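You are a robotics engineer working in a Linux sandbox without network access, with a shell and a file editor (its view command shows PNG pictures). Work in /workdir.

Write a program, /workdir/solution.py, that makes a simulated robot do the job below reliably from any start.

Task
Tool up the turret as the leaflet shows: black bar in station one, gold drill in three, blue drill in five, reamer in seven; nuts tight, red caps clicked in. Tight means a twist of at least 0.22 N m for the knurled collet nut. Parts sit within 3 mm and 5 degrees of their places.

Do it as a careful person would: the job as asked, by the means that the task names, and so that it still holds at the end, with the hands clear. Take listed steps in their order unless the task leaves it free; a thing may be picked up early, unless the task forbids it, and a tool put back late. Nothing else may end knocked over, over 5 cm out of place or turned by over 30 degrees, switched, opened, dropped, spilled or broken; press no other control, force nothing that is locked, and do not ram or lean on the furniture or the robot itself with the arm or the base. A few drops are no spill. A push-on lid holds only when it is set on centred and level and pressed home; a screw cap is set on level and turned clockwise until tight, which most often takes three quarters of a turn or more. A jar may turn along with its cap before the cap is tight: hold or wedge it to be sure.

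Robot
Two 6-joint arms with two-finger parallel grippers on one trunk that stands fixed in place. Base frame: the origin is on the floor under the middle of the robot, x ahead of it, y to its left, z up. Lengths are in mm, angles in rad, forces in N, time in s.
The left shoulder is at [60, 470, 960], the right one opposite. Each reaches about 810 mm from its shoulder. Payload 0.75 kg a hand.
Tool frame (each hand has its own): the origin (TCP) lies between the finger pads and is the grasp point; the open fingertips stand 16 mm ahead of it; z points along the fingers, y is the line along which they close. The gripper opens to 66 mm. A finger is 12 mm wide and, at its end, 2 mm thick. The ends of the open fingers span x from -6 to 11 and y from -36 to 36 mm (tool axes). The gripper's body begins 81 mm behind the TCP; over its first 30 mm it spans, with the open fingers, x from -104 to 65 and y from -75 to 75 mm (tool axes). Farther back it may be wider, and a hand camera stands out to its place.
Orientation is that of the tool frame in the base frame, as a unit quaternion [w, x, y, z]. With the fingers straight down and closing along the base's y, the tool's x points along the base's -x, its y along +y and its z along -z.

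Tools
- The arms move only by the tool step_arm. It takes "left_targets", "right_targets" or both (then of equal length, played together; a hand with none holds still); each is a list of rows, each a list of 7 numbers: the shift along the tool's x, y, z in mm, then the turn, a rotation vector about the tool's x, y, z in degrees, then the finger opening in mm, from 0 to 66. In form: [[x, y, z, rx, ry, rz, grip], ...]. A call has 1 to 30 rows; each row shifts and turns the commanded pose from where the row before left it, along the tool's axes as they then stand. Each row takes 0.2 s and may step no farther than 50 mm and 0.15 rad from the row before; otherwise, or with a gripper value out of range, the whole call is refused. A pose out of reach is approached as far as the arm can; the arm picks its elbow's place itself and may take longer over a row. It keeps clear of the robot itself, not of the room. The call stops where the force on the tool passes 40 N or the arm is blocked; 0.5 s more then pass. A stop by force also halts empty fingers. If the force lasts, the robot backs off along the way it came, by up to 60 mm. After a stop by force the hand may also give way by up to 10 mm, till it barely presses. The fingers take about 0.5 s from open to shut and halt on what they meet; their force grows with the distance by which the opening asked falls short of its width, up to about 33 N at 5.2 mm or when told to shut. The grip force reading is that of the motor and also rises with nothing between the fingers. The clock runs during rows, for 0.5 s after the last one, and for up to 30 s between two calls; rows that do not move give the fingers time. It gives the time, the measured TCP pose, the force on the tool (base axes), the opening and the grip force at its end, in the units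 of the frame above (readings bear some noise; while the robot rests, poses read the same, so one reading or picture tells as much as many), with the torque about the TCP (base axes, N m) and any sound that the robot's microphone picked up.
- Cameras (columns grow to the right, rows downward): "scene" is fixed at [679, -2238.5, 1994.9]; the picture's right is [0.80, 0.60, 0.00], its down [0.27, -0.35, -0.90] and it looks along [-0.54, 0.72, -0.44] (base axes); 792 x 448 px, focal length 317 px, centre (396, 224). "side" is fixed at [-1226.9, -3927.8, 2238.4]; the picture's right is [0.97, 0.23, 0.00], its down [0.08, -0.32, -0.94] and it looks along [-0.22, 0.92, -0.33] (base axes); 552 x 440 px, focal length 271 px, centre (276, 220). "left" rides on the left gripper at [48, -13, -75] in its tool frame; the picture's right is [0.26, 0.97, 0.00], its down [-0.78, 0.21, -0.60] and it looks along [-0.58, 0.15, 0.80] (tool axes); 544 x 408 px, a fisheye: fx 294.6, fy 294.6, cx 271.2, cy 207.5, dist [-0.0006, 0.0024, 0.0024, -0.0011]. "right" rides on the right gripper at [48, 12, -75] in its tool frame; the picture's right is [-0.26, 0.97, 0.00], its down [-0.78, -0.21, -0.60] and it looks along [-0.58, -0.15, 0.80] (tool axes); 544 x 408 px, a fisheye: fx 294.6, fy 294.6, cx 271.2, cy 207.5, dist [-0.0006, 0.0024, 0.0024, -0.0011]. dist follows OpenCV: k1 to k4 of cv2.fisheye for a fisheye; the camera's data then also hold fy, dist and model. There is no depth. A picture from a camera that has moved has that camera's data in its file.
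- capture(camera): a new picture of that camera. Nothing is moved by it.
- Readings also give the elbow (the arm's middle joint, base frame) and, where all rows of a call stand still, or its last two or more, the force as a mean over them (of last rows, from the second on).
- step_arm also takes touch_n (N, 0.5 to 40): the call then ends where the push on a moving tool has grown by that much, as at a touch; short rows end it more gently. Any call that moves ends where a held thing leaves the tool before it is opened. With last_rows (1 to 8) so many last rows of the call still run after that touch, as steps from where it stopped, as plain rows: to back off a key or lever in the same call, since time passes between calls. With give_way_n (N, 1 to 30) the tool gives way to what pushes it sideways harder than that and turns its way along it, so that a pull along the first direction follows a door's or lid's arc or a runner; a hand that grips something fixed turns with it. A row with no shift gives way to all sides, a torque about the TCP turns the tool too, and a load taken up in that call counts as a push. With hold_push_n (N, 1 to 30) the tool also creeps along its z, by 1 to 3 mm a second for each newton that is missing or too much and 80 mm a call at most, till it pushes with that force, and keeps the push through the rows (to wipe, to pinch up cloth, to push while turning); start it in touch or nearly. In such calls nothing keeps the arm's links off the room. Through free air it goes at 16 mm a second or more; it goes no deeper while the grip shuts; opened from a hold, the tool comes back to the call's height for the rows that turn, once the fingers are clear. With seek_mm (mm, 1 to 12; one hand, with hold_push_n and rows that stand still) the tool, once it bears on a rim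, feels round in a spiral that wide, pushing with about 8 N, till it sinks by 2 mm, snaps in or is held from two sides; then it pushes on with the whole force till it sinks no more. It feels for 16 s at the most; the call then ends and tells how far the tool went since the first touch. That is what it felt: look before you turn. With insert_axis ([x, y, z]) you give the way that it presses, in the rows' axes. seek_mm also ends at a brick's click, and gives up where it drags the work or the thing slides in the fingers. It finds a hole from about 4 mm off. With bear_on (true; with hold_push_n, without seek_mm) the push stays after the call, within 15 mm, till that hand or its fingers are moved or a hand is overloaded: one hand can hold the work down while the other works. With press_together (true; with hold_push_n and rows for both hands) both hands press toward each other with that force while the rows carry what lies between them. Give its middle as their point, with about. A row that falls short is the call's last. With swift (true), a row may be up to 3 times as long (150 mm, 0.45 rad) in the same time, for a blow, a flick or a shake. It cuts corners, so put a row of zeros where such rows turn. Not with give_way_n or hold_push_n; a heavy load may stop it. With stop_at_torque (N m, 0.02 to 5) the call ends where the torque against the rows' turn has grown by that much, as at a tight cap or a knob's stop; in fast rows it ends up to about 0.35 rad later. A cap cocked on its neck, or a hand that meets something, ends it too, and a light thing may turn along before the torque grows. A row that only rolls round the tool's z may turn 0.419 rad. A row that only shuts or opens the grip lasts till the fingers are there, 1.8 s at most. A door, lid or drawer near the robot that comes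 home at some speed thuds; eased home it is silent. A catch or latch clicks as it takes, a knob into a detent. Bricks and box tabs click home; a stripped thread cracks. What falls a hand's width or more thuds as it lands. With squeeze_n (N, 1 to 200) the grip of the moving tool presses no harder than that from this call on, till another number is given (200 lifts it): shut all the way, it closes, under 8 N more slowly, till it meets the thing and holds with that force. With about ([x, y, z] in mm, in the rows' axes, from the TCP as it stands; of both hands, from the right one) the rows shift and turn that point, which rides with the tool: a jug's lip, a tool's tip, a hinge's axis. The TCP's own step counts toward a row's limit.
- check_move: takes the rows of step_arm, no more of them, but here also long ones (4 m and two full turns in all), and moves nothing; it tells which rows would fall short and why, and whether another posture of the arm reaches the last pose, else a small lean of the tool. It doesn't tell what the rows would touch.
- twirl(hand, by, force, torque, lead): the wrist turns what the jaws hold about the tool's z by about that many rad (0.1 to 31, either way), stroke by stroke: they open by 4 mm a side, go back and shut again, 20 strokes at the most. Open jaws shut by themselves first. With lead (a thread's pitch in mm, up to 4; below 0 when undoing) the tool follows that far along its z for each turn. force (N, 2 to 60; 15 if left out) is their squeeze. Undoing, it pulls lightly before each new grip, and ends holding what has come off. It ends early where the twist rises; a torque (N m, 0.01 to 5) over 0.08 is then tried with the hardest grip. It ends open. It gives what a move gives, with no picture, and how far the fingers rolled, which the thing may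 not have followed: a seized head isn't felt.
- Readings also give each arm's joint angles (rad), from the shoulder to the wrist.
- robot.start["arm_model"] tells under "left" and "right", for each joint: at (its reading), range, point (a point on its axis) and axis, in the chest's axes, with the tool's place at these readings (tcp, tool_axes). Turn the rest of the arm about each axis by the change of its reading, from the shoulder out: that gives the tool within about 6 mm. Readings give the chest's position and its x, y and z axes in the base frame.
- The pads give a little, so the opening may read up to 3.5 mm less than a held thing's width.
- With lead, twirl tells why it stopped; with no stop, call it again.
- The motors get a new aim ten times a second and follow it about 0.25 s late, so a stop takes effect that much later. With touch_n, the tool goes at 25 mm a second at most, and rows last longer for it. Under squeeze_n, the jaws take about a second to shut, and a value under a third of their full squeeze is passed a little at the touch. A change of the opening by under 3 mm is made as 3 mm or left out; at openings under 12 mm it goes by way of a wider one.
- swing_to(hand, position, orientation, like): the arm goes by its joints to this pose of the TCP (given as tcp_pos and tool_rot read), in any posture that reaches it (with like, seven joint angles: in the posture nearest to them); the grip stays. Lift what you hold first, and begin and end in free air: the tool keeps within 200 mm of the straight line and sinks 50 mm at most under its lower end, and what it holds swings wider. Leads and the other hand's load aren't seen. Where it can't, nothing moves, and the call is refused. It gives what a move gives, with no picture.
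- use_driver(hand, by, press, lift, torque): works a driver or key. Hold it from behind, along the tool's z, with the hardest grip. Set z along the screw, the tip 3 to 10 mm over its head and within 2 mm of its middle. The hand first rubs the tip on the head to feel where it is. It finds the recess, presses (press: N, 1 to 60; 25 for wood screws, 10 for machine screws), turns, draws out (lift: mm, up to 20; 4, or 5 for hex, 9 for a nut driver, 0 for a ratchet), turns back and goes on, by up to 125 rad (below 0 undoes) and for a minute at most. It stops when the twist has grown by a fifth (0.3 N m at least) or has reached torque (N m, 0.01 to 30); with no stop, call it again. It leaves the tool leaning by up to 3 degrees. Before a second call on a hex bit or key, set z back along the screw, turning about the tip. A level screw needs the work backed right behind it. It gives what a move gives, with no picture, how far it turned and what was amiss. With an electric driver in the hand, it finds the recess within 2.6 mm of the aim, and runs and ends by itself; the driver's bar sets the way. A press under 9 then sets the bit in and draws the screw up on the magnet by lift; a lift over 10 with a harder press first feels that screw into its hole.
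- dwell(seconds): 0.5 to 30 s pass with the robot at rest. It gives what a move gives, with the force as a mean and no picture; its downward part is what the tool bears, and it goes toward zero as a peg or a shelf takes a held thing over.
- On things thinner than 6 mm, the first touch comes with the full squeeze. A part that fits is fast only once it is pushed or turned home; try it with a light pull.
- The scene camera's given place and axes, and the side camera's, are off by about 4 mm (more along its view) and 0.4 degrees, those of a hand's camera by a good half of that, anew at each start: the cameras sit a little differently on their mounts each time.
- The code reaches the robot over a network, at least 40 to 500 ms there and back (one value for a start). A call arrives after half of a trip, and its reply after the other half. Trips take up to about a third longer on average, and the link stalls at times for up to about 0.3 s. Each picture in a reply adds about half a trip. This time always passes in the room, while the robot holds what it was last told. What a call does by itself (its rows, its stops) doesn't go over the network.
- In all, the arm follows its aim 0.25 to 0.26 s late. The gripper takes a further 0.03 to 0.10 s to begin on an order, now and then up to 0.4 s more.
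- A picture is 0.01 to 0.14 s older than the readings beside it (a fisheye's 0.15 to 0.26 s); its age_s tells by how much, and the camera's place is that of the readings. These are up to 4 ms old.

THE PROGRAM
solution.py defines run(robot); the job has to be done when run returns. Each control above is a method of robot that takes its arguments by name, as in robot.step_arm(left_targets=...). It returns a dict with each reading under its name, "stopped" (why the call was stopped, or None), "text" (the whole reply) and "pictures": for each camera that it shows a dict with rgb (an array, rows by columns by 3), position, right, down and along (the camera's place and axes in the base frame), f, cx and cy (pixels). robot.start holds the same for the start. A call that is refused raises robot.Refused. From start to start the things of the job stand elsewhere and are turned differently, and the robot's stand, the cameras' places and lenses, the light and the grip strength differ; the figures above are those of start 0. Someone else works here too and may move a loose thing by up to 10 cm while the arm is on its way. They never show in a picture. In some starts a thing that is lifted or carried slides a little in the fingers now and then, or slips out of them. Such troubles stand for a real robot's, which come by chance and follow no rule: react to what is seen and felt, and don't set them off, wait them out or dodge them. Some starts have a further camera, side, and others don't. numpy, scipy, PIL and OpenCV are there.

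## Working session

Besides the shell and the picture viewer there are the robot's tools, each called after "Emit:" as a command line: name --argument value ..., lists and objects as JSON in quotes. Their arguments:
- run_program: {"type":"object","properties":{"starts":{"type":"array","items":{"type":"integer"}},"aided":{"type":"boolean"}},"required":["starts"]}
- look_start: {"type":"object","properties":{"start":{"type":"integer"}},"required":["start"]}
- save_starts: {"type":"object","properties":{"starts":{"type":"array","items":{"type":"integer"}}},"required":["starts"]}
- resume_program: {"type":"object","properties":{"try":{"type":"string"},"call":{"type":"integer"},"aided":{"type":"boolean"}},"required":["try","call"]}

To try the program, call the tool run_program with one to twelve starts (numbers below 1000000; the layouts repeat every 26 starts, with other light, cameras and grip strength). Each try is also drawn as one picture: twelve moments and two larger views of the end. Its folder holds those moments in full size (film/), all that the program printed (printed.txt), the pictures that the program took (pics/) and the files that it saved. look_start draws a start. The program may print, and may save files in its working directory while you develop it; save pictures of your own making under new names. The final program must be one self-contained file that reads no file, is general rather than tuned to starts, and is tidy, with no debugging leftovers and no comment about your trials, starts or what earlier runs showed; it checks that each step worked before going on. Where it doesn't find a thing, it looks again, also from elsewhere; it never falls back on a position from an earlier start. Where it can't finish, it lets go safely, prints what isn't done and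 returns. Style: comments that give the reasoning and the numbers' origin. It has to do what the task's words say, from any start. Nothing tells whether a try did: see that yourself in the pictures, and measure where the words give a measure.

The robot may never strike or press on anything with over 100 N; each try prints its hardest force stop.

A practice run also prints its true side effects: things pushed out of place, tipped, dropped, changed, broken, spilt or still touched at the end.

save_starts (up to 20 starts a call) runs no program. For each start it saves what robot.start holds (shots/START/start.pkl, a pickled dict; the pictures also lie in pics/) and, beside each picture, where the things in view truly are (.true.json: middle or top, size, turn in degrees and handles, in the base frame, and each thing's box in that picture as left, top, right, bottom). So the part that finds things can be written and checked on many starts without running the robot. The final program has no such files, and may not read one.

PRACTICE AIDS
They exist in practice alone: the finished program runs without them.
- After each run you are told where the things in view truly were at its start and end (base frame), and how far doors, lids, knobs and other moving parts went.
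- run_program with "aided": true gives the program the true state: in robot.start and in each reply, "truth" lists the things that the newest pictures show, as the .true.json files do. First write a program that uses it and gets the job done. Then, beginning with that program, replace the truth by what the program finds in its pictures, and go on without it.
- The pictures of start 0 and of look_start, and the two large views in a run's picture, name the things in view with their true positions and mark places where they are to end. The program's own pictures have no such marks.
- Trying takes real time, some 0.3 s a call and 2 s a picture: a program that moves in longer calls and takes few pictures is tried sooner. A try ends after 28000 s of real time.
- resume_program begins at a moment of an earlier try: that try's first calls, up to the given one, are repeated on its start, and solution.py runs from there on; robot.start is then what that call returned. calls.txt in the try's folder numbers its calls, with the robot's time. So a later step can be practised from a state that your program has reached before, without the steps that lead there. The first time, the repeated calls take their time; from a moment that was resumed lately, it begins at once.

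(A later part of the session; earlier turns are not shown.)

```bash
cd /workdir; cat src/k_job.py
```

```text
# ------------------------------------------------------------------------------------ the job
class Step:
    """One part's place in the turret: how deep its foot goes into the station, or into an earlier part."""

    def __init__(self, kind, number, depth, into=None, over=None):
        self.kind, self.number, self.depth, self.into, self.over = kind, number, depth, into, over
        self.part = None
        self.done = self.clicked = False
        self.failures = 0

    def __str__(self):
        return f"the {self.kind.name} of station {self.number}"

    @property
    def ready(self):
        return all(step.done for step in (self.into, self.over) if step)

    def mouth(self, bench):
        if self.into is None:
            return Mouth(bench(station(self.number)))
        below = self.into.part
        return Mouth((below.pose if below else self.into.pose(bench))(UP * self.into.kind.length), below)

    def pose(self, bench):
        return Pose(self.mouth(bench).point - UP * self.depth)

    def is_home(self, bench, pose):
        """Whether a part with this pose is down in its seat; a nut may also be anywhere on its thread."""
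        height = pose.p[2] - self.pose(bench).p[2]
        return -2.2 - THREAD_LENGTH * (self.kind is NUT) < height < 2.2

    def accept(self, part):
        self.part, part.step = part, self

    def site(self, bench, solids):
        mouth = self.mouth(bench)
        if self.over:
            # The nut is narrowest at its top, which meets the tool's end when the foot is this far past it.
            mouth = Mouth(self.over.part.pose(UP * (self.over.kind.length - 20)), self.over.part, guides=False)
        return Site(self.kind, self.pose(bench), solids, mouth)


def leaflet_steps():
    """The steps in the leaflet's order. The depths are those of the parts' shanks and bores."""
    caps = [Step(CAP, number, 14.5) for number in (2, 4, 6, 8)]
    holders = [Step(COLLET_HOLDER, number, SHANK) for number in (7, 3)]
    collets = [Step(COLLET, holder.number, 25.0, holder) for holder in holders]
    tools = [Step(kind, collet.number, 38.0, collet) for kind, collet in zip((REAMER, GOLD_DRILL), collets)]
    nuts = [Step(NUT, holder.number, 3.0, holder, tool) for holder, tool in zip(holders, tools)]
    borers = [Step(BORING_HOLDER, number, SHANK) for number in (5, 1)]
    sleeves = [Step(SLEEVE, borer.number, 29.0, borer) for borer in borers]
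    bars = [Step(kind, sleeve.number, 39.0, sleeve) for kind, sleeve in zip((BLUE_DRILL, BLACK_BAR), sleeves)]
    return caps + holders + collets + tools + nuts + borers + sleeves + bars


# A computation that breaks down, as on a picture that shows nothing of use, is one more trouble.
MISHAPS = (Trouble, ArithmeticError, LookupError, ValueError, TypeError, AttributeError, cv2.error)
MOST_FAILURES = 7
AWKWARD = 7.0  # a cost above this means a stretched arm or little room


class Job:
    def __init__(self, robot):
        self.rig = Rig(robot)
        self.scout = Scout(self.rig)
        self.steps = leaflet_steps()
        self.carry = None
        self.lost = 0  # parts that a thorough search has not brought to light
        self.stocktakings = 0

    @property
    def loose(self):
        return [part for part in self.scout.parts if not part.step]

    @property
    def slots(self):
        """Holes for a tool to stand in, as mouth and depth: its rack's, and collets and sleeves that are empty."""
        bench, depth = self.scout.bench, RACKS["tool rack"][1] - TOOL_SLOTS[0][2]
        return [(Mouth(bench(slot + UP * depth)), depth) for slot in TOOL_SLOTS] + [
            (step.mouth(bench), step.depth) for step in self.steps if step.kind in TOOLS and step.ready and not step.part]

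    def neighbours(self, part, count):
        """The part itself and so many of the loose ones nearest to it."""
        return sorted(self.loose, key=lambda other: norm(other.middle - part.middle))[:count + 1]

    def source(self, part, more=()):
        return Site(part.kind, part.pose, self.scout.solids([part]) + list(more))

    def fit_at(self, step, views, highest):
        """The best fit of the step's part on its axis, from its seat up to that much higher."""
        pose, solids = step.pose(self.scout.bench), self.scout.solids([step.part, self.carry and self.carry.part])
        doubt = np.diag(spread([0.8, 0.8, 2.0], 1.0) ** 2)
        fits = [Fit(step.kind, pose.shifted(UP * up), doubt, views, solids)
                for up in np.arange(-THREAD_LENGTH * (step.kind is NUT), highest, 3.0)]
        return max(fits, key=lambda fit: fit.merit + 0.08 * step.is_home(self.scout.bench, fit.pose))

    def review(self, views):
        """Brings what is known about the turret up to date."""
        scout = self.scout
        for step in reversed(self.steps):
            # What lies under another part hardly shows, but it is there as long as that one is.
            covered = any(other.part and step in (other.into, other.over) for other in self.steps)
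            if step.part and not covered and scout.is_gone(step.part, views):
                scout.parts.remove(step.part)
                step.part, step.done = None, False
        for step in self.steps:
            if step.ready and not step.part and step.kind in scout.missing():
                near = views_of(step.mouth(scout.bench).point + 10 * UP, views, scout.solids())
                fit = near and self.fit_at(step, near, step.depth + 6)
                if fit and fit.merit > SURE:
                    scout.parts.append(Part(step.kind, fit.pose))
                    if step.is_home(scout.bench, fit.pose) and (step.clicked or step.kind is not CAP):
                        step.accept(scout.parts[-1])

    def take_stock(self):
        """Finds all the parts anew; while some are missing, it looks again from elsewhere."""
        scout, views, self.carry = self.scout, [], None
        self.stocktakings += 1
        for distance, swing, effort in ((320, 0.25 * (self.stocktakings % 3 - 1), 60), (270, 0.5, 90), (250, -0.5, 200)):
            views += scout.survey(distance, swing)
            scout.find_leaflet(views)
            scout.parts = [part for part in scout.parts if part.step]
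            self.review(views)
            scout.find_loose(views, [Pose(mouth.point - UP * depth) for mouth, depth in self.slots], effort)
            if len(scout.missing()) <= self.lost:
                break
        self.lost = len(scout.missing())

    def best_way(self, parts, site_for, best=None, anyhow=False):
        """The cheapest way for one of the parts to its site: cost, first carry, part and site; or None."""
        for part in parts:
            site, source = site_for(part), self.source(part)
            source = makeshift(self.rig, source) if anyhow else source
            way = first_leg(self.rig, source, site, self.slots, best[0] if best else math.inf)
            best = (*way, part, site) if way else best
        return best

    def move(self, part, leg):
        self.carry = Carry(self.scout, part, leg.hold)
        self.carry.take(leg.source, leg.taking)
        self.carry.put(leg.target, leg.target.options[leg.hold.key])

    def set_aside(self, part, neighbour=None):
        """Moves a part to where it can still be taken when the turret is complete, and the neighbour too."""
        bench, best = self.scout.bench, None
        source = self.source(part)
        built = [rod for step in self.steps if step.kind is not part.kind for rod in step.kind.rods(step.pose(bench))]
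        for site in standing_rests(part.kind, bench, source.solids + built * part.kind.stands, self.slots):
            later = taking_cost(self.rig, site)
            if neighbour and later < AWKWARD:
                solids = self.scout.solids([part, neighbour]) + part.solids(site.pose)
                later = max(later, taking_cost(self.rig, Site(neighbour.kind, neighbour.pose, solids)) / 2)
            way = later < AWKWARD and norm(site.pose.p - part.pose.p) > 20 and first_leg(
                self.rig, source, site, [], best[0] - later if best else math.inf)
            best = (way[0] + later, way[1]) if way else best
        if best:
            self.move(part, best[1])
        return bool(best)

    def drag(self, part, cost, limit):
        """Drags a part over the table to where taking it costs less, with a tool dipped into its bore.

        The limit is on the cost of reaching it with the tool. Returns whether the part was dragged.
        """
        scout = self.scout
        if not part.kind.bore or part.pose.R[2, 2] < 0.99 or abs(part.pose.p[2] - scout.bench.p[2]) > 1:
            return False
        dipped = Pose(part.pose(UP * (part.kind.length - DIP)))
        for _ in range(3):
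            way = self.best_way([stick for stick in self.loose if stick.kind in TOOLS],
                                lambda stick: Site(stick.kind, dipped, scout.solids([stick]), limit=limit))
            if way is None:
                break
            _, leg, stick, site = way
            if leg.target is not site:
                self.move(stick, leg)
                continue
            end = best_drag(self.rig, leg, Site(part.kind, part.pose, scout.solids([part, stick])), cost - LEG_COST)
            if end is None:
                break
            self.carry = Carry(scout, stick, leg.hold)
            self.carry.take(leg.source, leg.taking)
            self.carry.bring_over(site, site.options[leg.hold.key])
            self.carry.drag(part, end)
            self.carry.put_away(self.slots)
            return True
        return False

    def draw_near(self):
        """Parts behind the turret can only be got at while it is still low, so they are seen to early."""
        for part in self.loose:
            cost = taking_cost(self.rig, Site(part.kind, part.pose, self.scout.solids(self.loose)))
            if cost > 2 * AWKWARD:
                self.drag(part, cost, AWKWARD + 1)

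    def candidates(self, step):
        """The loose parts that a step can use. One that is already part of the way in is the one to go on with."""
        parts, place = [part for part in self.loose if part.kind is step.kind], step.pose(self.scout.bench).p
        return [part for part in parts if norm((part.middle - place)[:2]) < 8] or parts

    def make_way(self, step):
        """Moves aside the parts that lie on the step's place, or that it would put out of reach."""
        pose = step.pose(self.scout.bench)
        balls, rods = placed(step.kind.balls, pose), step.kind.rods(pose)
        for part in self.loose:
            if self.candidates(step) == [part]:
                continue
            if min(clearance(balls + [0, 0, up, 0], part.solids()) for up in (0, 20, 40)) < 4:
                if not self.set_aside(part):
                    raise Trouble(f"a {part.kind.name} is in the way")
            elif norm((part.middle - pose.p)[:2]) < 230 and part.kind.stands:
                after = taking_cost(self.rig, self.source(part, rods))
                if after > AWKWARD and after > taking_cost(self.rig, self.source(part)) + 0.5:
                    self.set_aside(part)

    def uncover(self, part):
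        """Makes a part easier to take, by moving a neighbour or dragging it off; returns whether it could."""
        cost = taking_cost(self.rig, self.source(part))
        for other in self.neighbours(part, 5)[1:]:
            freed = taking_cost(self.rig, Site(part.kind, part.pose, self.scout.solids([part, other])))
            if other.kind.stands and freed + LEG_COST < cost and self.set_aside(other, part):
                return True
        return cost > 2 * AWKWARD and self.drag(part, cost, math.inf)

    def shove(self, part):
        """Pushes a part that the fingers cannot get round to where they can, or makes room for that; returns whether it could."""
        if part.kind.lowest(part.pose)[2] > self.scout.bench.p[2] + 4:
            return False
        for other in self.neighbours(part, 3):
            best = best_shove(self.rig, Site(part.kind, part.pose, self.scout.solids([part, other])))
            if best and other is part:
                shove(self.scout, part, *best)
                self.take_stock()
                return True
            if best and self.set_aside(other):
                return True
        return False

    def fetch(self, step):
        """Brings the handiest part of its kind to the step's place."""
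        def site_for(part):
            return step.site(self.scout.bench, self.scout.solids([part]))

        for _ in range(6):
            parts = self.candidates(step)
            best = self.best_way(parts, site_for)
            if (best is None or best[0] > 2 * LEG_COST) and any(map(self.uncover, parts)):
                continue
            if best is None or best[0] > 5 * LEG_COST:
                best = self.best_way(parts, site_for, best, anyhow=True)
            if best is None and any(map(self.shove, parts)):
                continue
            if best is None:
                raise Trouble("there is no way to fetch it" if parts else "it is not to be found")
            _, leg, part, target = best
            try:
                self.move(part, leg)
            finally:
                if self.carry.site is target:
                    step.clicked = self.carry.clicked
            if leg.target is target:
                return part
        raise Trouble("it is still on its way")

    def screw_on(self, step):
        scout, seat = self.scout, step.pose(self.scout.bench).shifted(-UP * THREAD_LENGTH)
        fit = self.fit_at(step, run_down(scout, step.part, seat), 13)
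        step.part.pose = fit.pose
        if fit.merit < PRESENT or fit.pose.p[2] > seat.p[2] + 2.5:
            raise Trouble("it has not come down its thread")
        tighten(scout, step.part, seat)

    def do(self, step):
        scout = self.scout
        if step.part is None:
            # The right hand can pass a tool to the left one only once there is a collet to stand it in.
            if step.failures < 2 and (step is self.steps[0] or step.kind in TOOLS):
                self.draw_near()
            self.make_way(step)
            part = self.fetch(step)
            fit = self.fit_at(step, [scout.look(self.carry.hand)], 13)
            part.pose = fit.pose
            if fit.merit < PRESENT or not step.is_home(scout.bench, fit.pose):
                raise Trouble("it is not seen in its seat")
            if step.kind is CAP and not step.clicked:
                raise Trouble("it has not clicked in")
            step.accept(part)
        if step.kind is NUT:
            self.screw_on(step)
        step.done = True

    def free_hand(self, hand):
        """Puts down what the hand holds, or lets go of what it grips."""
        rig, arm = self.rig, self.rig.arms[hand]
        for _ in range(3):
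            if arm.load and self.carry.holds:
                try:
                    self.carry.put_away(self.slots)
                except MISHAPS as trouble:
                    rig.note_setback()
                    print(f"Putting down the {self.carry.kind.name}: {trouble}.")
        if arm.load and self.carry.holds:
            self.carry.lower(self.scout.bench.p[2])
        if arm.load or arm.grip == 0:
            let_go(rig, hand, arm.opening + 14, bool(self.carry and self.carry.approach and self.carry.approach.steep))

    def withdraw(self):
        """Gets both hands empty and out of the way; returns whether that worked."""
        for attempt in range(4):
            try:
                for hand in HANDS:
                    self.free_hand(hand)
                for hand in HANDS[::(-1) ** attempt]:
                    if attempt > 1:
                        self.rig.glide(hand, backed_off(self.rig.tool(hand), 15).shifted(15 * UP), rest=1)
                    self.scout.park(hand)
                return True
            except MISHAPS as trouble:
                print(f"Withdrawing: {trouble}.")
        return False

    def work(self):
        """Does the steps in their order. After any trouble the whole bench is looked over again."""
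        known, checked, mishaps = False, False, 0
        while mishaps < 6:
            step = None
            try:
                if not self.scout.calibrated:
                    self.scout.find_bench()
                if not known:
                    self.take_stock()
                    known = True
                # A step that keeps failing waits for the others; they may clear the way for it.
                step = min((step for step in self.steps if step.ready and not step.done and step.failures < MOST_FAILURES),
                           key=lambda step: step.failures // 4, default=None)
                if step:
                    checked = False
                    self.do(step)
                elif checked:
                    return
                else:
                    checked, self.carry = True, None
                    self.review(self.scout.round_turret())
                    known = len(self.scout.missing()) <= self.lost
            except MISHAPS as trouble:
                print(f"At {step}: {trouble}." if step else f"Looking round: {trouble}.")
                if step:
                    step.failures += 1
                else:
                    mishaps += 1
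                known = isinstance(trouble, Surprise)
                self.rig.note_setback()
                mishaps += not self.withdraw()


def run(robot):
    job = Job(robot)
    job.work()
    job.withdraw()
    left = [str(step) for step in job.steps if not step.done]
    print("Not done: " + "; ".join(left) + "." if left else "The turret is tooled up.")
```

```bash
cd /workdir; cat src/f_rig.py
```

```text
# ----------------------------------------------------------------------------- driving the arms
class Trouble(Exception):
    """A step did not come out as it should."""


class Surprise(Trouble):
    """A part lies otherwise than was planned for, but how is known."""


OPEN = 66.0
STRETCHED = 1.0  # under this elbow angle, the joints' friction alone can read as 40 N on the tool


def slack(q):
    """How far each joint's command has to be ahead of it before friction lets it go.

    Read off the joints' lag in either direction and taken a quarter low, since too much would
    make the arm overshoot. The shoulder's grows with its load, that is with the wrist's reach.
    """
    reach = (about_y(q[1]) @ UPPER_ARM)[0] + FOREARM * math.sin(q[1] + q[2])
    return np.array([2.6, 0.022 * reach, 3.0, 0.5, 1.0, 2.5]) * 1e-3


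def pace(q):
    """The longest row, in mm. A stretched arm goes slowly, since its drag would stop the move."""
    return float(np.clip(45 * (q[2] - 0.45), 10, 40))


def frame(position, axes):
    return Pose(position, Rotation.from_matrix(np.array(axes, float).T).as_matrix())


def picture_pose(picture):
    return frame(picture["position"], [picture[name] for name in ("right", "down", "along")])


def refined(hand, q, pose):
    """Joint readings, sharpened by a reading of the tool's pose; both are rounded."""
    J = jacobian(hand, q) / spread(0.2, 0.06)[:, None]
    miss = forward(hand, q).step_to(pose) / spread(0.2, 0.06)
    return q + np.linalg.solve(J.T @ J + np.eye(6) / (0.15 * DEG) ** 2, J.T @ miss)


class Arm:
    def __init__(self, hand):
        self.hand = hand
        self.way = np.zeros(6)  # the direction in which each joint last went
        self.grip = OPEN
        self.load = None
        self.aim = None  # while it feels its way or presses: the posture that its command stands for
        self.q = self.opening = self.force = self.moment = None
        self.resting = True
        self.stops = 0  # those that have been put down to friction since the arm was last drawn in

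    @property
    def origin(self):
        """The posture that the next move is reckoned from."""
        return self.q if self.aim is None else self.aim

    @property
    def lead(self):
        """How far the command has gone on without the tool."""
        return forward(self.hand, self.origin).p - forward(self.hand, self.q).p

    def read(self, reply):
        w, *xyz = reply[f"{self.hand}_tool_rot"]
        pose = Pose(reply[f"{self.hand}_tcp_pos"], Rotation.from_quat([*xyz, w]).as_matrix())
        self.q = refined(self.hand, np.array(reply[f"{self.hand}_joint angles"])[REAL_JOINTS], pose)
        self.opening = reply[f"{self.hand}_gripper_width"]
        self.force, self.moment = (np.array(reply[f"{self.hand}_{name}"]) for name in ("contact_force", "moment"))

    def row(self, shift=(0, 0, 0), rotation=(0, 0, 0)):
        return [float(v) for v in (*shift, *np.degrees(rotation), self.grip)]

    def rows(self, path):
        """The rows that lead the joints from where they are along the path.

        Each joint's command leads by its slack, so that it sets off at once when it turns back.
        """
        rows, q = [], self.origin
        command = forward(self.hand, q + self.way * slack(q))
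        for goal in path:
            self.way = np.where(np.abs(goal - q) > 0.6e-3, np.sign(goal - q), self.way)
            speeds = [jacobian(self.hand, posture) @ (goal - q) for posture in np.linspace(q, goal, 3)]
            count = max(math.ceil(max(norm(v[:3]) / min(pace(q), pace(goal)), norm(v[3:]) / 0.12, 1)) for v in speeds)
            for posture in np.linspace(q, goal, count + 1)[1:]:
                step = command.step_to(forward(self.hand, posture + self.way * slack(posture)))
                # With the change of lead added, a step may pass the 50 mm and 0.15 rad that a row can take.
                parts = math.ceil(max(norm(step[:3]) / 49, norm(step[3:]) / 0.147, 1))
                for _ in range(parts):
                    rows.append(self.row(step[:3] @ command.R / parts, step[3:] @ command.R / parts))
                    command = command.nudged(step / parts)
            q = goal
        return rows


class Rig:
    """The robot's controls, in true poses."""

    def __init__(self, robot):
        self.robot = robot
        self.arms = {hand: Arm(hand) for hand in HANDS}
        self.reply = self.last_call = None
        self.clicks = 0
        self.attempt, self.setbacks = [], []  # places and holds: those being tried, and those that went wrong
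        self.read(robot.start)
        self.calibration = Calibration()

    def read(self, reply):
        self.reply, self.last_call = reply, time.process_time()
        self.clicks += any(sound in str(reply.get("heard")) for sound in ("snap", "click"))
        for arm in self.arms.values():
            arm.read(reply)
        return reply

    def keep_in_touch(self):
        """For long searches: the link to the robot is dropped if it stays silent for too long."""
        if time.process_time() - self.last_call > 45:
            self.read(self.robot.dwell(seconds=0.5))

    def note_setback(self):
        self.attempt, self.setbacks = [], self.setbacks + self.attempt

    def tool(self, hand):
        return self.calibration.tool(hand, self.arms[hand].q)

    def send(self, hand, rows):
        """Plays the rows; returns False if a stretched arm's own friction may have stopped them."""
        arm = self.arms[hand]
        for first in range(0, len(rows), 30):
            try:
                stopped = self.read(self.robot.step_arm(**{f"{hand}_targets": rows[first:first + 30]}))["stopped"]
            except self.robot.Refused as refusal:
                raise Trouble(f"a move of the {hand} arm was refused: {refusal}") from refusal
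            arm.stops = arm.stops + bool(stopped) if arm.q[2] < STRETCHED else 0
            if stopped:
                # A stop puts the command on the tool's measured pose.
                arm.aim, arm.way, arm.resting = None, np.zeros(6), True
                if "force" in stopped and 0 < arm.stops <= 8:
                    return False
                arm.stops = 0
                raise Trouble(f"the {hand} arm was {stopped}")
        arm.resting = not any(rows[-1][:6])
        return True

    def follow(self, hand, path, rest=0, pressing=False):
        """Leads the arm along a path of postures.

        In free air the next move starts from where this one truly ends, which makes up for sag
        and friction. Against a thing that would pile up the push, so there it starts from the aim.
        """
        arm = self.arms[hand]
        while not self.send(hand, arm.rows(path) + [arm.row()] * rest):
            nearest = min(range(len(path)), key=lambda k: norm(path[k] - arm.q))
            path = path[nearest:]
        arm.aim = path[-1] if pressing else None

    def line(self, hand, start, end, spacing=12.0):
        """The postures along a straight move of the tool, without the first."""
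        step = start.step_to(end)
        count = math.ceil(max(norm(step[:3]) / spacing, norm(step[3:]) / 0.1, 1e-6))
        path = [self.calibration.joints(hand, start.nudged(step * k / count)) for k in range(1, count + 1)]
        if any(map(beyond_reserve, path)):
            raise Trouble(f"the {hand} arm cannot follow a straight line there")
        return path

    def glide(self, hand, goal, spacing=12.0, rest=0, pressing=False):
        start = self.calibration.tool(hand, self.arms[hand].origin)
        self.follow(hand, self.line(hand, start, goal, spacing), rest=rest, pressing=pressing)

    def shift(self, hand, move):
        """Shifts the command without turning it: any turn jogs the wrist by some 4 mrad."""
        arm = self.arms[hand]
        start = forward(hand, arm.origin)
        goal = inverse(hand, start.shifted(move))
        if beyond_reserve(goal):
            raise Trouble(f"the {hand} arm is at the end of its reach")
        count = max(1, math.ceil(norm(move) / 5))
        if self.send(hand, [arm.row(start.R.T @ move / count)] * count + [arm.row()]):
            arm.way = np.where(np.abs(goal - arm.origin) > 1.5e-3, np.sign(goal - arm.origin), arm.way)
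            arm.aim = goal

    def settle(self, hand, goal, point, within=(0.8, 1.5), tries=6):
        """Brings a point of the tool to its place in the goal pose, within so much (level, in height).

        The joints stick and slip, so each try ends a little differently; returns the last miss.
        """
        for attempt in range(tries + 1):
            before = self.tool(hand)(point)
            miss = before - goal(point)
            if attempt == tries or (norm(miss[:2]) < within[0] + 0.1 * attempt and abs(miss[2]) < within[1] + 0.2 * attempt):
                return miss
            self.glide(hand, goal, rest=1, pressing=True)
            if attempt and norm(miss) > 4 and norm(self.tool(hand)(point) - before) < 0.15 * norm(miss):
                raise Trouble(f"something is in the way of the {hand} hand")
            self.arms[hand].aim = None

    def relax(self, hand):
        """Takes back what the command presses with, so that the hand stays put when it opens."""
        arm = self.arms[hand]
        if norm(arm.lead) > 2:
            way = arm.way
            self.shift(hand, -arm.lead)
            arm.way = way
        arm.aim = None

    def set_grip(self, hand, opening):
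        arm = self.arms[hand]
        arm.grip = float(np.clip(opening, 0, OPEN))
        while not self.send(hand, [arm.row()]):
            pass

    def picture(self, hand):
        arm = self.arms[hand]
        if not arm.resting:
            # A picture is a quarter of a second older than the readings that go with it.
            self.send(hand, [arm.row()])
        picture = self.robot.capture(camera=hand)["pictures"][hand]
        # The picture's own pose is the finest reading of the arm that there is.
        arm.q = refined(hand, arm.q, picture_pose(picture) @ MOUNTS[hand].inv())
        return View(hand, picture, arm.q, arm.opening)

    def balls(self, hand, q=None, opening=None):
        """The arm with its hand and load, as balls in the base frame."""
        arm = self.arms[hand]
        q = arm.q if q is None else q
        tool, places, _ = links(hand, q + self.calibration.arm(hand)[:6])
        own = hand_balls(hand, arm.opening if opening is None else opening)
        if arm.load:
            own = np.vstack([own, placed(arm.load.kind.balls, arm.load.grasp)])
        return placed(np.vstack([placed(own, tool), link_balls(places)]), self.calibration.trunks[hand])

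    def other_arm(self, hand):
        balls = self.balls(OTHER[hand])
        # The robot keeps a wide berth of its own from the other arm, and stops short within it.
        return Balls("other arm", balls[balls[:, 3] > 8] + [0, 0, 0, 15])

    def carrying_paths(self, hand, goal):
        """Paths by two more postures, first those from which a part that fell would be least in peril."""
        arm, bench = self.arms[hand], self.calibration.bench
        across = flat(heading(forward(hand, goal).p - forward(hand, arm.q).p) + math.pi / 2)

        def foot(q):
            return arm.load.kind.lowest(self.calibration.tool(hand, q) @ arm.load.grasp)

        def vias(end, other):
            third = forward(hand, end + (other - end) / 3)
            beside = [inverse(hand, third.shifted(side * across)) for side in range(-120, 121, 60)]
            beside = [q for q in beside if usable(hand, q) and strain(q) < strain(end) + 3]
            postures = [raised(hand, q, up) for q in [end] + beside for up in (0, 25, 50, 80, 120, 170)]
            return [(q, foot(q), peril(bench, foot(end), foot(q))) for q in postures]

        pairs = itertools.product(vias(arm.q, goal), vias(goal, arm.q))
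        rated = [(going + peril(bench, a, b) + coming, [arm.q, first, last, goal]) for (first, a, going), (last, b, coming) in pairs]
        return [path for _, path in sorted(rated, key=lambda pair: pair[0])]

    def route(self, hand, goal, solids):
        """A path of postures to the goal that keeps clear: as low as it can be, else over the top."""
        start, solids = self.arms[hand].q, solids + [self.other_arm(hand)]
        ends = [(forward(hand, q).p, clearance(self.balls(hand, q), solids)) for q in (start, goal)]

        @lru_cache(maxsize=None)
        def spare_between(first, last):
            least = math.inf
            for q in between([np.array(first), np.array(last)]):
                # On the move the arm trails and cuts corners by up to 20 mm; near the ends, where
                # it is slow, it has only to keep the gap that it has there.
                needed = min(22.0, *(gap - 1.5 + 0.15 * norm(forward(hand, q).p - place) for place, gap in ends))
                least = min(least, clearance(self.balls(hand, q), solids) - needed, trunk_gap(hand, q) + 5)
                if least < -8:
                    break
            return least

        def spares(path):
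            return (spare_between(tuple(path[k]), tuple(path[k + 1])) for k in (0, 2, 1))

        plain = [[start, raised(hand, start, first), raised(hand, goal, last), goal] for first, last in (
            (0, 0), (40, 40), (90, 90), (0, 90), (90, 0), (150, 150), (230, 230), (310, 310))]
        paths = self.carrying_paths(hand, goal) + plain if self.arms[hand].load else plain
        path = next((path for path in paths if all(spare >= 0 for spare in spares(path))), None)
        path = path or max(plain, key=lambda path: min(spares(path)))
        if min(spares(path)) < -8:
            raise Trouble(f"the {hand} arm has no clear way")
        return [q for q in path[1:3] if min(norm(q - start), norm(q - goal)) > 1e-6] + [goal]

    def travel(self, hand, goal, solids, rest=0):
        if beyond_reserve(goal):
            raise Trouble(f"the {hand} arm does not reach there")
        path = [self.arms[hand].q] + self.route(hand, goal, solids)
        # The last twentieth goes in a row of its own, so that the arm does not swing past.
        self.follow(hand, between(path[:-1] + [goal + 0.05 * (path[-2] - goal), goal], 0.5), rest=rest)
        if norm(forward(hand, self.arms[hand].q).p - forward(hand, goal).p) > 45:
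            raise Trouble(f"the {hand} arm has not arrived")
```

```bash
cd /workdir; cat src/i_plan.py
```

```text
# ---------------------------------------------------------------------------- choosing a grasp
BACK_OFF = 42.0  # from this far back along the fingers the hand has the part in view and is clear
LEG_COST = 7.0  # what setting a part down on the way and taking it anew counts against a plan


class Hold:
    """A way to hold a part: the hand, its lean against the part's axis and the height gripped.

    pad is the point of the tool that is put on the axis, 6 mm short of the fingertips as a rule.
    cost is what speaks against the hold wherever it is used.
    """

    def __init__(self, hand, lean, height, depth=10.0, cost=0.0):
        self.hand, self.lean, self.height, self.cost = hand, lean, height, cost
        self.pad = np.array([3.5, 0.0, depth])
        self.key = (hand, round(lean, 3), round(height, 1), round(depth, 1))

    @staticmethod
    def of(hand, grasp):
        """The hold that a part has with this pose in the tool."""
        axis = grasp.R[:, 2]
        height = (np.array([3.5, 0.0, 10.0]) - grasp.p) @ axis
        hold = Hold(hand, math.atan2(-axis[0], -axis[2]), height)
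        hold.pad = grasp(UP * height)
        return hold

    def suits(self, kind):
        """Whether the pads lie on the part, and the rest of the hand is clear of it."""
        origin = Pose(np.zeros(3))
        # Beyond the part's end, only pads that point down its side get hold of it.
        if self.height > kind.length - 1.5 and abs(self.lean) > (55 if self.height > kind.length else 95) * DEG:
            return False
        own = placed(hand_balls(self.hand, grip_width(kind, self.height) + 2), self.tool(origin, 0.0))
        return clearance(own, kind.rods(origin)) > -1.5

    def tool(self, pose, spin):
        """The tool's pose on a part, coming at it from the side that spin gives."""
        R = aimed(spin, self.lean)
        return pose @ Pose(UP * self.height - R @ self.pad, R)


class Mouth:
    """A narrow place on a part's way down: where its foot is then, and the part, if any, that forms it."""

    def __init__(self, point, part=None, guides=True):
        self.point, self.part = point, part
        self.guides = guides  # whether it leads the part on to its seat


def lift_to_clear(kind, pose, solids):
    """How far the part has to go up to be well clear of all round it; the arm sags by up to 10 mm."""
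    balls = placed(kind.balls, pose)
    return 12.0 + next((up for up in range(10, 130, 5) if clearance(balls + [0, 0, up, 0], solids, 9.0) >= 9.0), 130)


class Site:
    """A place where a part rests or is to rest, and the mouth, if any, that it has to pass to get there."""

    def __init__(self, kind, pose, solids, mouth=None, limit=math.inf, cost=0.0):
        # A turned part looks the same from all sides. With its x axis in the upright plane, the
        # spins 0 and pi are those at which the fingers close level.
        self.pose = Pose(pose.p, along(pose.R[:, 2]))
        self.kind, self.solids, self.mouth = kind, solids, mouth
        self.cost = cost  # what speaks against the place itself
        self.limit = limit  # the most that a hold and the way to come at the site with it may cost
        self.holds = holds_of(kind)  # those that the part may be taken with, best first
        self.options = {}

    @cached_property
    def lift(self):
        return lift_to_clear(self.kind, self.pose, self.solids)

    def nearby(self, reach):
        return [solid for solid in self.solids if norm(solid.centre - self.pose.p) < solid.reach + reach]


def backed_off(tool, distance=BACK_OFF, steep=False):
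    """The tool drawn back along the fingers or, if steep, straight up."""
    return tool.shifted(distance * (UP if steep else -tool.R[:, 2]))


def grip_width(kind, height):
    """The widest that the part is under pads at that height."""
    return 2 * max(kind.radius_at(z) for z in np.clip(height + np.array([-3, 0, 3]), 0, kind.length))


def jaw_rooms(kind, height):
    """Openings for coming at a part: with 8 mm to spare on each side, or less where it is crowded."""
    return [min(OPEN, grip_width(kind, height) + spare) for spare in (16, 8, 5)]


def ill_repute(rig, hold, site):
    """What speaks against a hold where one much like it has gone wrong."""
    return 5.0 * sum(norm(place - site.pose.p) < 8 and other.hand == hold.hand and abs(other.height - hold.height) < 3
                     and abs(other.lean - hold.lean) < 15 * DEG for place, other in rig.setbacks)


class Approach:
    """How a hand comes at a site: from which side, and with the jaws how far open.

    With something close behind the hand, it comes and goes steeply, not along the fingers.
    """

    def __init__(self, cost, spin, opening, steep):
        self.cost, self.spin, self.opening, self.steep = cost, spin, opening, steep


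def postures_for(rig, hand, poses):
    """The postures for poses that follow each other, or None if the arm cannot take them all."""
    postures = []
    for pose in poses:
        q = rig.calibration.joints(hand, pose)
        if not usable(hand, q) or (postures and np.abs(q - postures[0]).max() > 0.9):
            return None
        postures.append(q)
    return postures


def best_approach(rig, hold, site):
    """The best way to come at a site with this hold, or None."""
    if hold.key in site.options:
        return site.options[hold.key]
    rig.keep_in_touch()
    hand, reachable = hold.hand, []
    outward = unit(site.pose.p - SHOULDER[hand])
    for spin in np.arange(0, 360, 5 if site.mouth or abs(site.pose.R[2, 2]) < 0.8 else 10) * DEG:
        tool = hold.tool(site.pose, spin)
        if tool.R[2, 2] > 0.05 or abs(tool.R[2, 1]) > 0.55 or tool.R[:, 2] @ outward < -0.55:
            continue
        for steep in (False, True):
            postures = postures_for(rig, hand, [tool, tool.shifted(UP * site.lift), backed_off(tool, steep=steep)])
            if not postures:
                break
            effort = site.cost + max(strain(q, site.kind.mass) for q in postures) + 4 * abs(tool.R[2, 1]) + 3 * steep
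            reachable.append((effort, spin, steep, tool, postures[0]))
    best, limit, solids = None, site.limit - hold.cost, site.nearby(330)
    for effort, spin, steep, tool, q in sorted(reachable, key=lambda option: option[0]):
        for rank, opening in enumerate(jaw_rooms(site.kind, hold.height)):
            cost, own = effort + 4 * rank + ill_repute(rig, hold, site), hand_balls(hand, opening)
            if cost >= limit or clearance(placed(own, tool), solids, 1.0) < 0.5:
                continue
            # The fingertips end just over what the part stands on; the room to the sides is what counts.
            rising = [placed(own, tool.shifted(UP * up)) for up in (6, site.lift / 2, site.lift)]
            leaving = [placed(own, backed_off(tool, distance, steep)) for distance in (BACK_OFF / 2, BACK_OFF)]
            gap = clearance(np.vstack(rising + leaving + [link_balls(links(hand, q)[1])]), solids, 7.0)
            cost += 2.5 * (7.0 - gap)
            if gap > 1.0 and cost < limit and not (steep and clearance(np.vstack(leaving), site.kind.rods(site.pose)) < 1):
                best, limit = Approach(cost, spin, opening, steep), cost
    site.options[hold.key] = best
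    return best


class Leg:
    """One carry: a hold that suits both the site it starts from and the one it ends at."""

    def __init__(self, cost, hold, source, target, taking):
        self.cost, self.hold, self.source, self.target, self.taking = cost, hold, source, target, taking


@lru_cache(maxsize=None)
def holds_of(kind):
    """All holds, best first.

    At a lean of about 30 degrees the camera sees both the part's foot and the hole under it. The
    grip by the very tips is for thin things that lie flat.
    """
    holds = [Hold(hand, lean * DEG, height, depth, abs(lean - 30) * 3 * DEG + 4 * (lean < 10) + 2 * rank + 5 * (depth > 10))
             for lean in range(-150, 151, 10) for rank, height in enumerate(kind.grips) for hand in HANDS
             for depth in ((10.0, 13.2) if kind in TOOLS and not rank else (10.0,))]
    return sorted((hold for hold in holds if hold.suits(kind)), key=lambda hold: hold.cost)


def makeshift(rig, site):
    """The site with holds anywhere along the part and from any side: enough to get it out into the open."""
    kind = site.kind
    holds = [Hold(hand, lean * DEG, height, depth, 8 + abs(height - kind.balance) / 8 + max(abs(abs(lean) - 90) - 40, 0) / 10)
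             for height in np.linspace(3, kind.length - 3, min(12, round(kind.length / 5))) if kind.radius_at(height) > 5
             for lean in range(-170, 181, 10) for depth in (10.0, 13.2) for hand in HANDS]
    holds = [hold for hold in holds if best_approach(rig, hold, site) and hold.suits(kind)]
    holds.sort(key=lambda hold: hold.cost + site.options[hold.key].cost)
    site.holds = sorted(holds[:60], key=lambda hold: hold.cost)
    return site


def best_leg(rig, source, target, limit=math.inf):
    """The best single carry between two sites that costs less than the limit, or None."""
    best = None
    for hold in target.holds if target.mouth else source.holds:
        if hold.cost >= limit:
            break
        # The site that has been asked about more often has the answer at hand.
        first, second = sorted((source, target), key=lambda site: -len(site.options))
        one = best_approach(rig, hold, first)
        two = one and hold.cost + one.cost < limit and best_approach(rig, hold, second)
        if two and hold.cost + one.cost + two.cost < limit:
            limit = hold.cost + one.cost + two.cost
            best = Leg(limit, hold, source, target, source.options[hold.key])
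    return best


def free_places(bench, solids, room, lying):
    """Level places with that much room round them, well apart, those nearest to both arms first."""
    points = bench(ground_grid(np.arange(-180, 200, 10.0), np.arange(-540, 541, 10.0))).reshape(-1, 3)
    level = level_under(points, bench)
    points[:, 2] += level
    ring = np.array([flat(a) for a in np.arange(8) * math.pi / 4])
    good = (level_under(points[:, None] + 24 * ring, bench) == level[:, None]).all(1) & (level < (1 if lying else 50))
    for _, _, holes, radius in RACKS.values():
        for hole in holes:
            good &= np.linalg.norm((points - bench([*hole, 0]))[:, :2], axis=1) > radius + 22
    for solid in solids:
        for height in (12.0, 45.0):
            under = isinstance(solid, Prism) and solid.name in ("table", *RACKS)
            good &= (solid.distance(points + UP * height) > room) | (under and solid.high <= level)
    points, places = points[good], []
    while len(points):
        farthest = np.max([np.linalg.norm(points - shoulder, axis=1) for shoulder in SHOULDER.values()], 0)
        places.append(points[farthest.argmin()])
        points = points[np.linalg.norm(points - places[-1], axis=1) > 75]
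    return places


def standing_rests(kind, bench, solids, slots):
    """Sites where the part can be stood on the way; a slender one needs a slot (mouth and depth) for that."""
    if not kind.stands:
        sites = [Site(kind, Pose(mouth.point - UP * depth), solids, mouth) for mouth, depth in slots]
        return [site for site in sites if clearance(np.array([[*(site.mouth.point + 12 * UP), 1]]), solids) > 1]
    return [Site(kind, Pose(place), solids) for place in free_places(bench, solids, kind.radius + 20, False)[:10]]


def lying_rests(kind, bench, solids):
    """Sites where the part can be laid on the way; it may roll a little there, so they had best be far from the edges."""
    return [Site(kind, kind.resting(kind.lying_axis(a * DEG), place), solids, cost=max(110 - edge_room(bench, place), 0) / 8)
            for place in free_places(bench, solids, kind.length / 2 + 22, True)[:12] for a in range(0, 360, 30)]


def taking_cost(rig, site):
    """What speaks against the best way to take a part from the site."""
    least = math.inf
    for hold in site.holds:
        approach = hold.cost < least and best_approach(rig, hold, site)
        least = min(least, hold.cost + approach.cost) if approach else least
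    return least


def first_leg(rig, source, target, slots, limit=math.inf):
    """The cost of the best way from source to target, and its first carry; or None.

    Where no one hold suits both sites, the part is set down on the way: upright to change hands,
    lying to be turned round or over.
    """
    kind, bench = source.kind, rig.calibration.bench
    leg = best_leg(rig, source, target, limit)
    best = leg and (leg.cost, leg)

    def bound():
        return best[0] if best else limit

    if bound() < LEG_COST + 2 or taking_cost(rig, source) > bound():
        return best
    standing = standing_rests(kind, bench, source.solids, slots)
    onward = {site: best_leg(rig, site, target, bound() - LEG_COST) for site in standing}
    for site in standing:
        leg = onward[site] and best_leg(rig, source, site, bound() - LEG_COST - onward[site].cost)
        if leg:
            best = leg.cost + LEG_COST + onward[site].cost, leg
    if bound() < 25 or angle_between(source.pose.R[:, 2], UP) < 30 * DEG:
        return best
    standing = sorted((site for site in standing if onward[site]), key=lambda site: onward[site].cost)[:3]
    for site in lying_rests(kind, bench, source.solids):
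        leg = best_leg(rig, source, site, bound() - LEG_COST - 2)
        for end, rest in [(target, 0.0)] + [(via, LEG_COST + onward[via].cost) for via in standing] if leg else []:
            second = best_leg(rig, site, end, bound() - LEG_COST - leg.cost - rest)
            if second:
                best = leg.cost + LEG_COST + second.cost + rest, leg
    return best


DIP = 18.0  # how deep a tool goes into the bore of a part that it drags


def best_drag(rig, leg, source, limit):
    """The best place that a straight drag can bring the part to; None if taking it there costs more than the limit.

    The leg brings the tool from its slot into the part; afterwards the tool will be back there.
    """
    kind, pose, hand, best = source.kind, source.pose, leg.hold.hand, None
    later = source.solids + leg.source.kind.rods(leg.source.pose)
    tool = leg.hold.tool(leg.target.pose, leg.target.options[leg.hold.key].spin)
    balls = np.vstack([placed(hand_balls(hand, 12), tool), placed(kind.balls, pose.shifted(8 * UP))])
    room = clearance(balls, source.solids, 7.0) - 1
    for towards in np.arange(24) * 15 * DEG:
        for way in range(10, 161, 10):
            shift = way * flat(towards)
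            if (way / 100 > limit or clearance(balls + [*shift, 0], source.solids, room) < room
                    or not usable(hand, rig.calibration.joints(hand, tool.shifted(shift)))):
                break
            cost = math.inf if way % 30 else way / 100 + taking_cost(rig, Site(kind, pose.shifted(shift), later))
            if cost < limit:
                limit, best = cost, pose.p + shift
    return best


def shoving_hand(rig, site, way, distance):
    """How shut fingers can push the part that far: what speaks against it, the hand and its first pose; or None."""
    kind, best = site.kind, None
    rods, solids = kind.rods(site.pose), site.nearby(distance + 330)
    # Low down the push does not tip it; the fingertips keep 4 mm over the table.
    tip = site.pose(UP * kind.balance) * [1, 1, 0] + UP * (kind.lowest(site.pose)[2] + 4)
    for hand, towards, lean in itertools.product(HANDS, np.arange(24) * 15 * DEG, np.arange(0, 41, 10) * DEG):
        R, own = aimed(heading(way) + towards, lean), hand_balls(hand, 0)
        poses = (Pose(tip - back * way - R @ (TIP_BACK + TIP_FRONT) / 2, R) for back in range(10, 90, 2))
        first = next((tool for tool in poses if clearance(placed(own, tool), rods) > 6), None)
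        postures = first and postures_for(rig, hand, [first, first.shifted(UP * BACK_OFF), first.shifted(way * distance)])
        if postures:
            swept = [first.shifted(UP * up) for up in (20, BACK_OFF)] + [first.shifted(way * d) for d in range(0, distance + 11, 10)]
            gap = clearance(np.vstack([placed(own, tool.shifted(3 * UP)) for tool in swept]), solids, 6.0)
            # The fingers' broad side is less apt to slip past.
            cost = max(map(strain, postures)) + 2 * (6.0 - gap) + 4 * abs(math.cos(towards))
            if gap > 0.5 and (best is None or cost < best[0]):
                best = cost, hand, first
    return best


def best_shove(rig, site):
    """The best push over the table to where the part can be taken: the hand, its first pose and its shift; or None."""
    kind, pose, best, limit = site.kind, site.pose, None, math.inf
    body = placed(kind.balls, pose.shifted(4 * UP))
    # It may rub along a wall.
    room = clearance(body, site.solids, 0.0) - 2.5
    for towards in np.arange(24) * 15 * DEG:
        way = rig.calibration.bench.R @ flat(towards)
        # Pushed along its axis it slides and stops; pushed across, it rolls on.
        rolling = 15 * abs(cross(way, pose.R[:, 2])[2])
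        for distance in range(10, 301, 10):
            end = pose.shifted(way * distance)
            if (rolling + distance / 25 > limit or clearance(body + [*(way * distance), 0], site.solids, room) < room
                    or edge_room(rig.calibration.bench, end.p) < 70):
                break
            cost = math.inf if distance % 30 else rolling + distance / 25 + taking_cost(rig, Site(kind, end, site.solids))
            shoving = cost < limit and shoving_hand(rig, site, way, distance)
            if shoving and cost + shoving[0] < limit:
                limit, best = cost + shoving[0], (*shoving[1:], way * (distance + 10))
    return best
```

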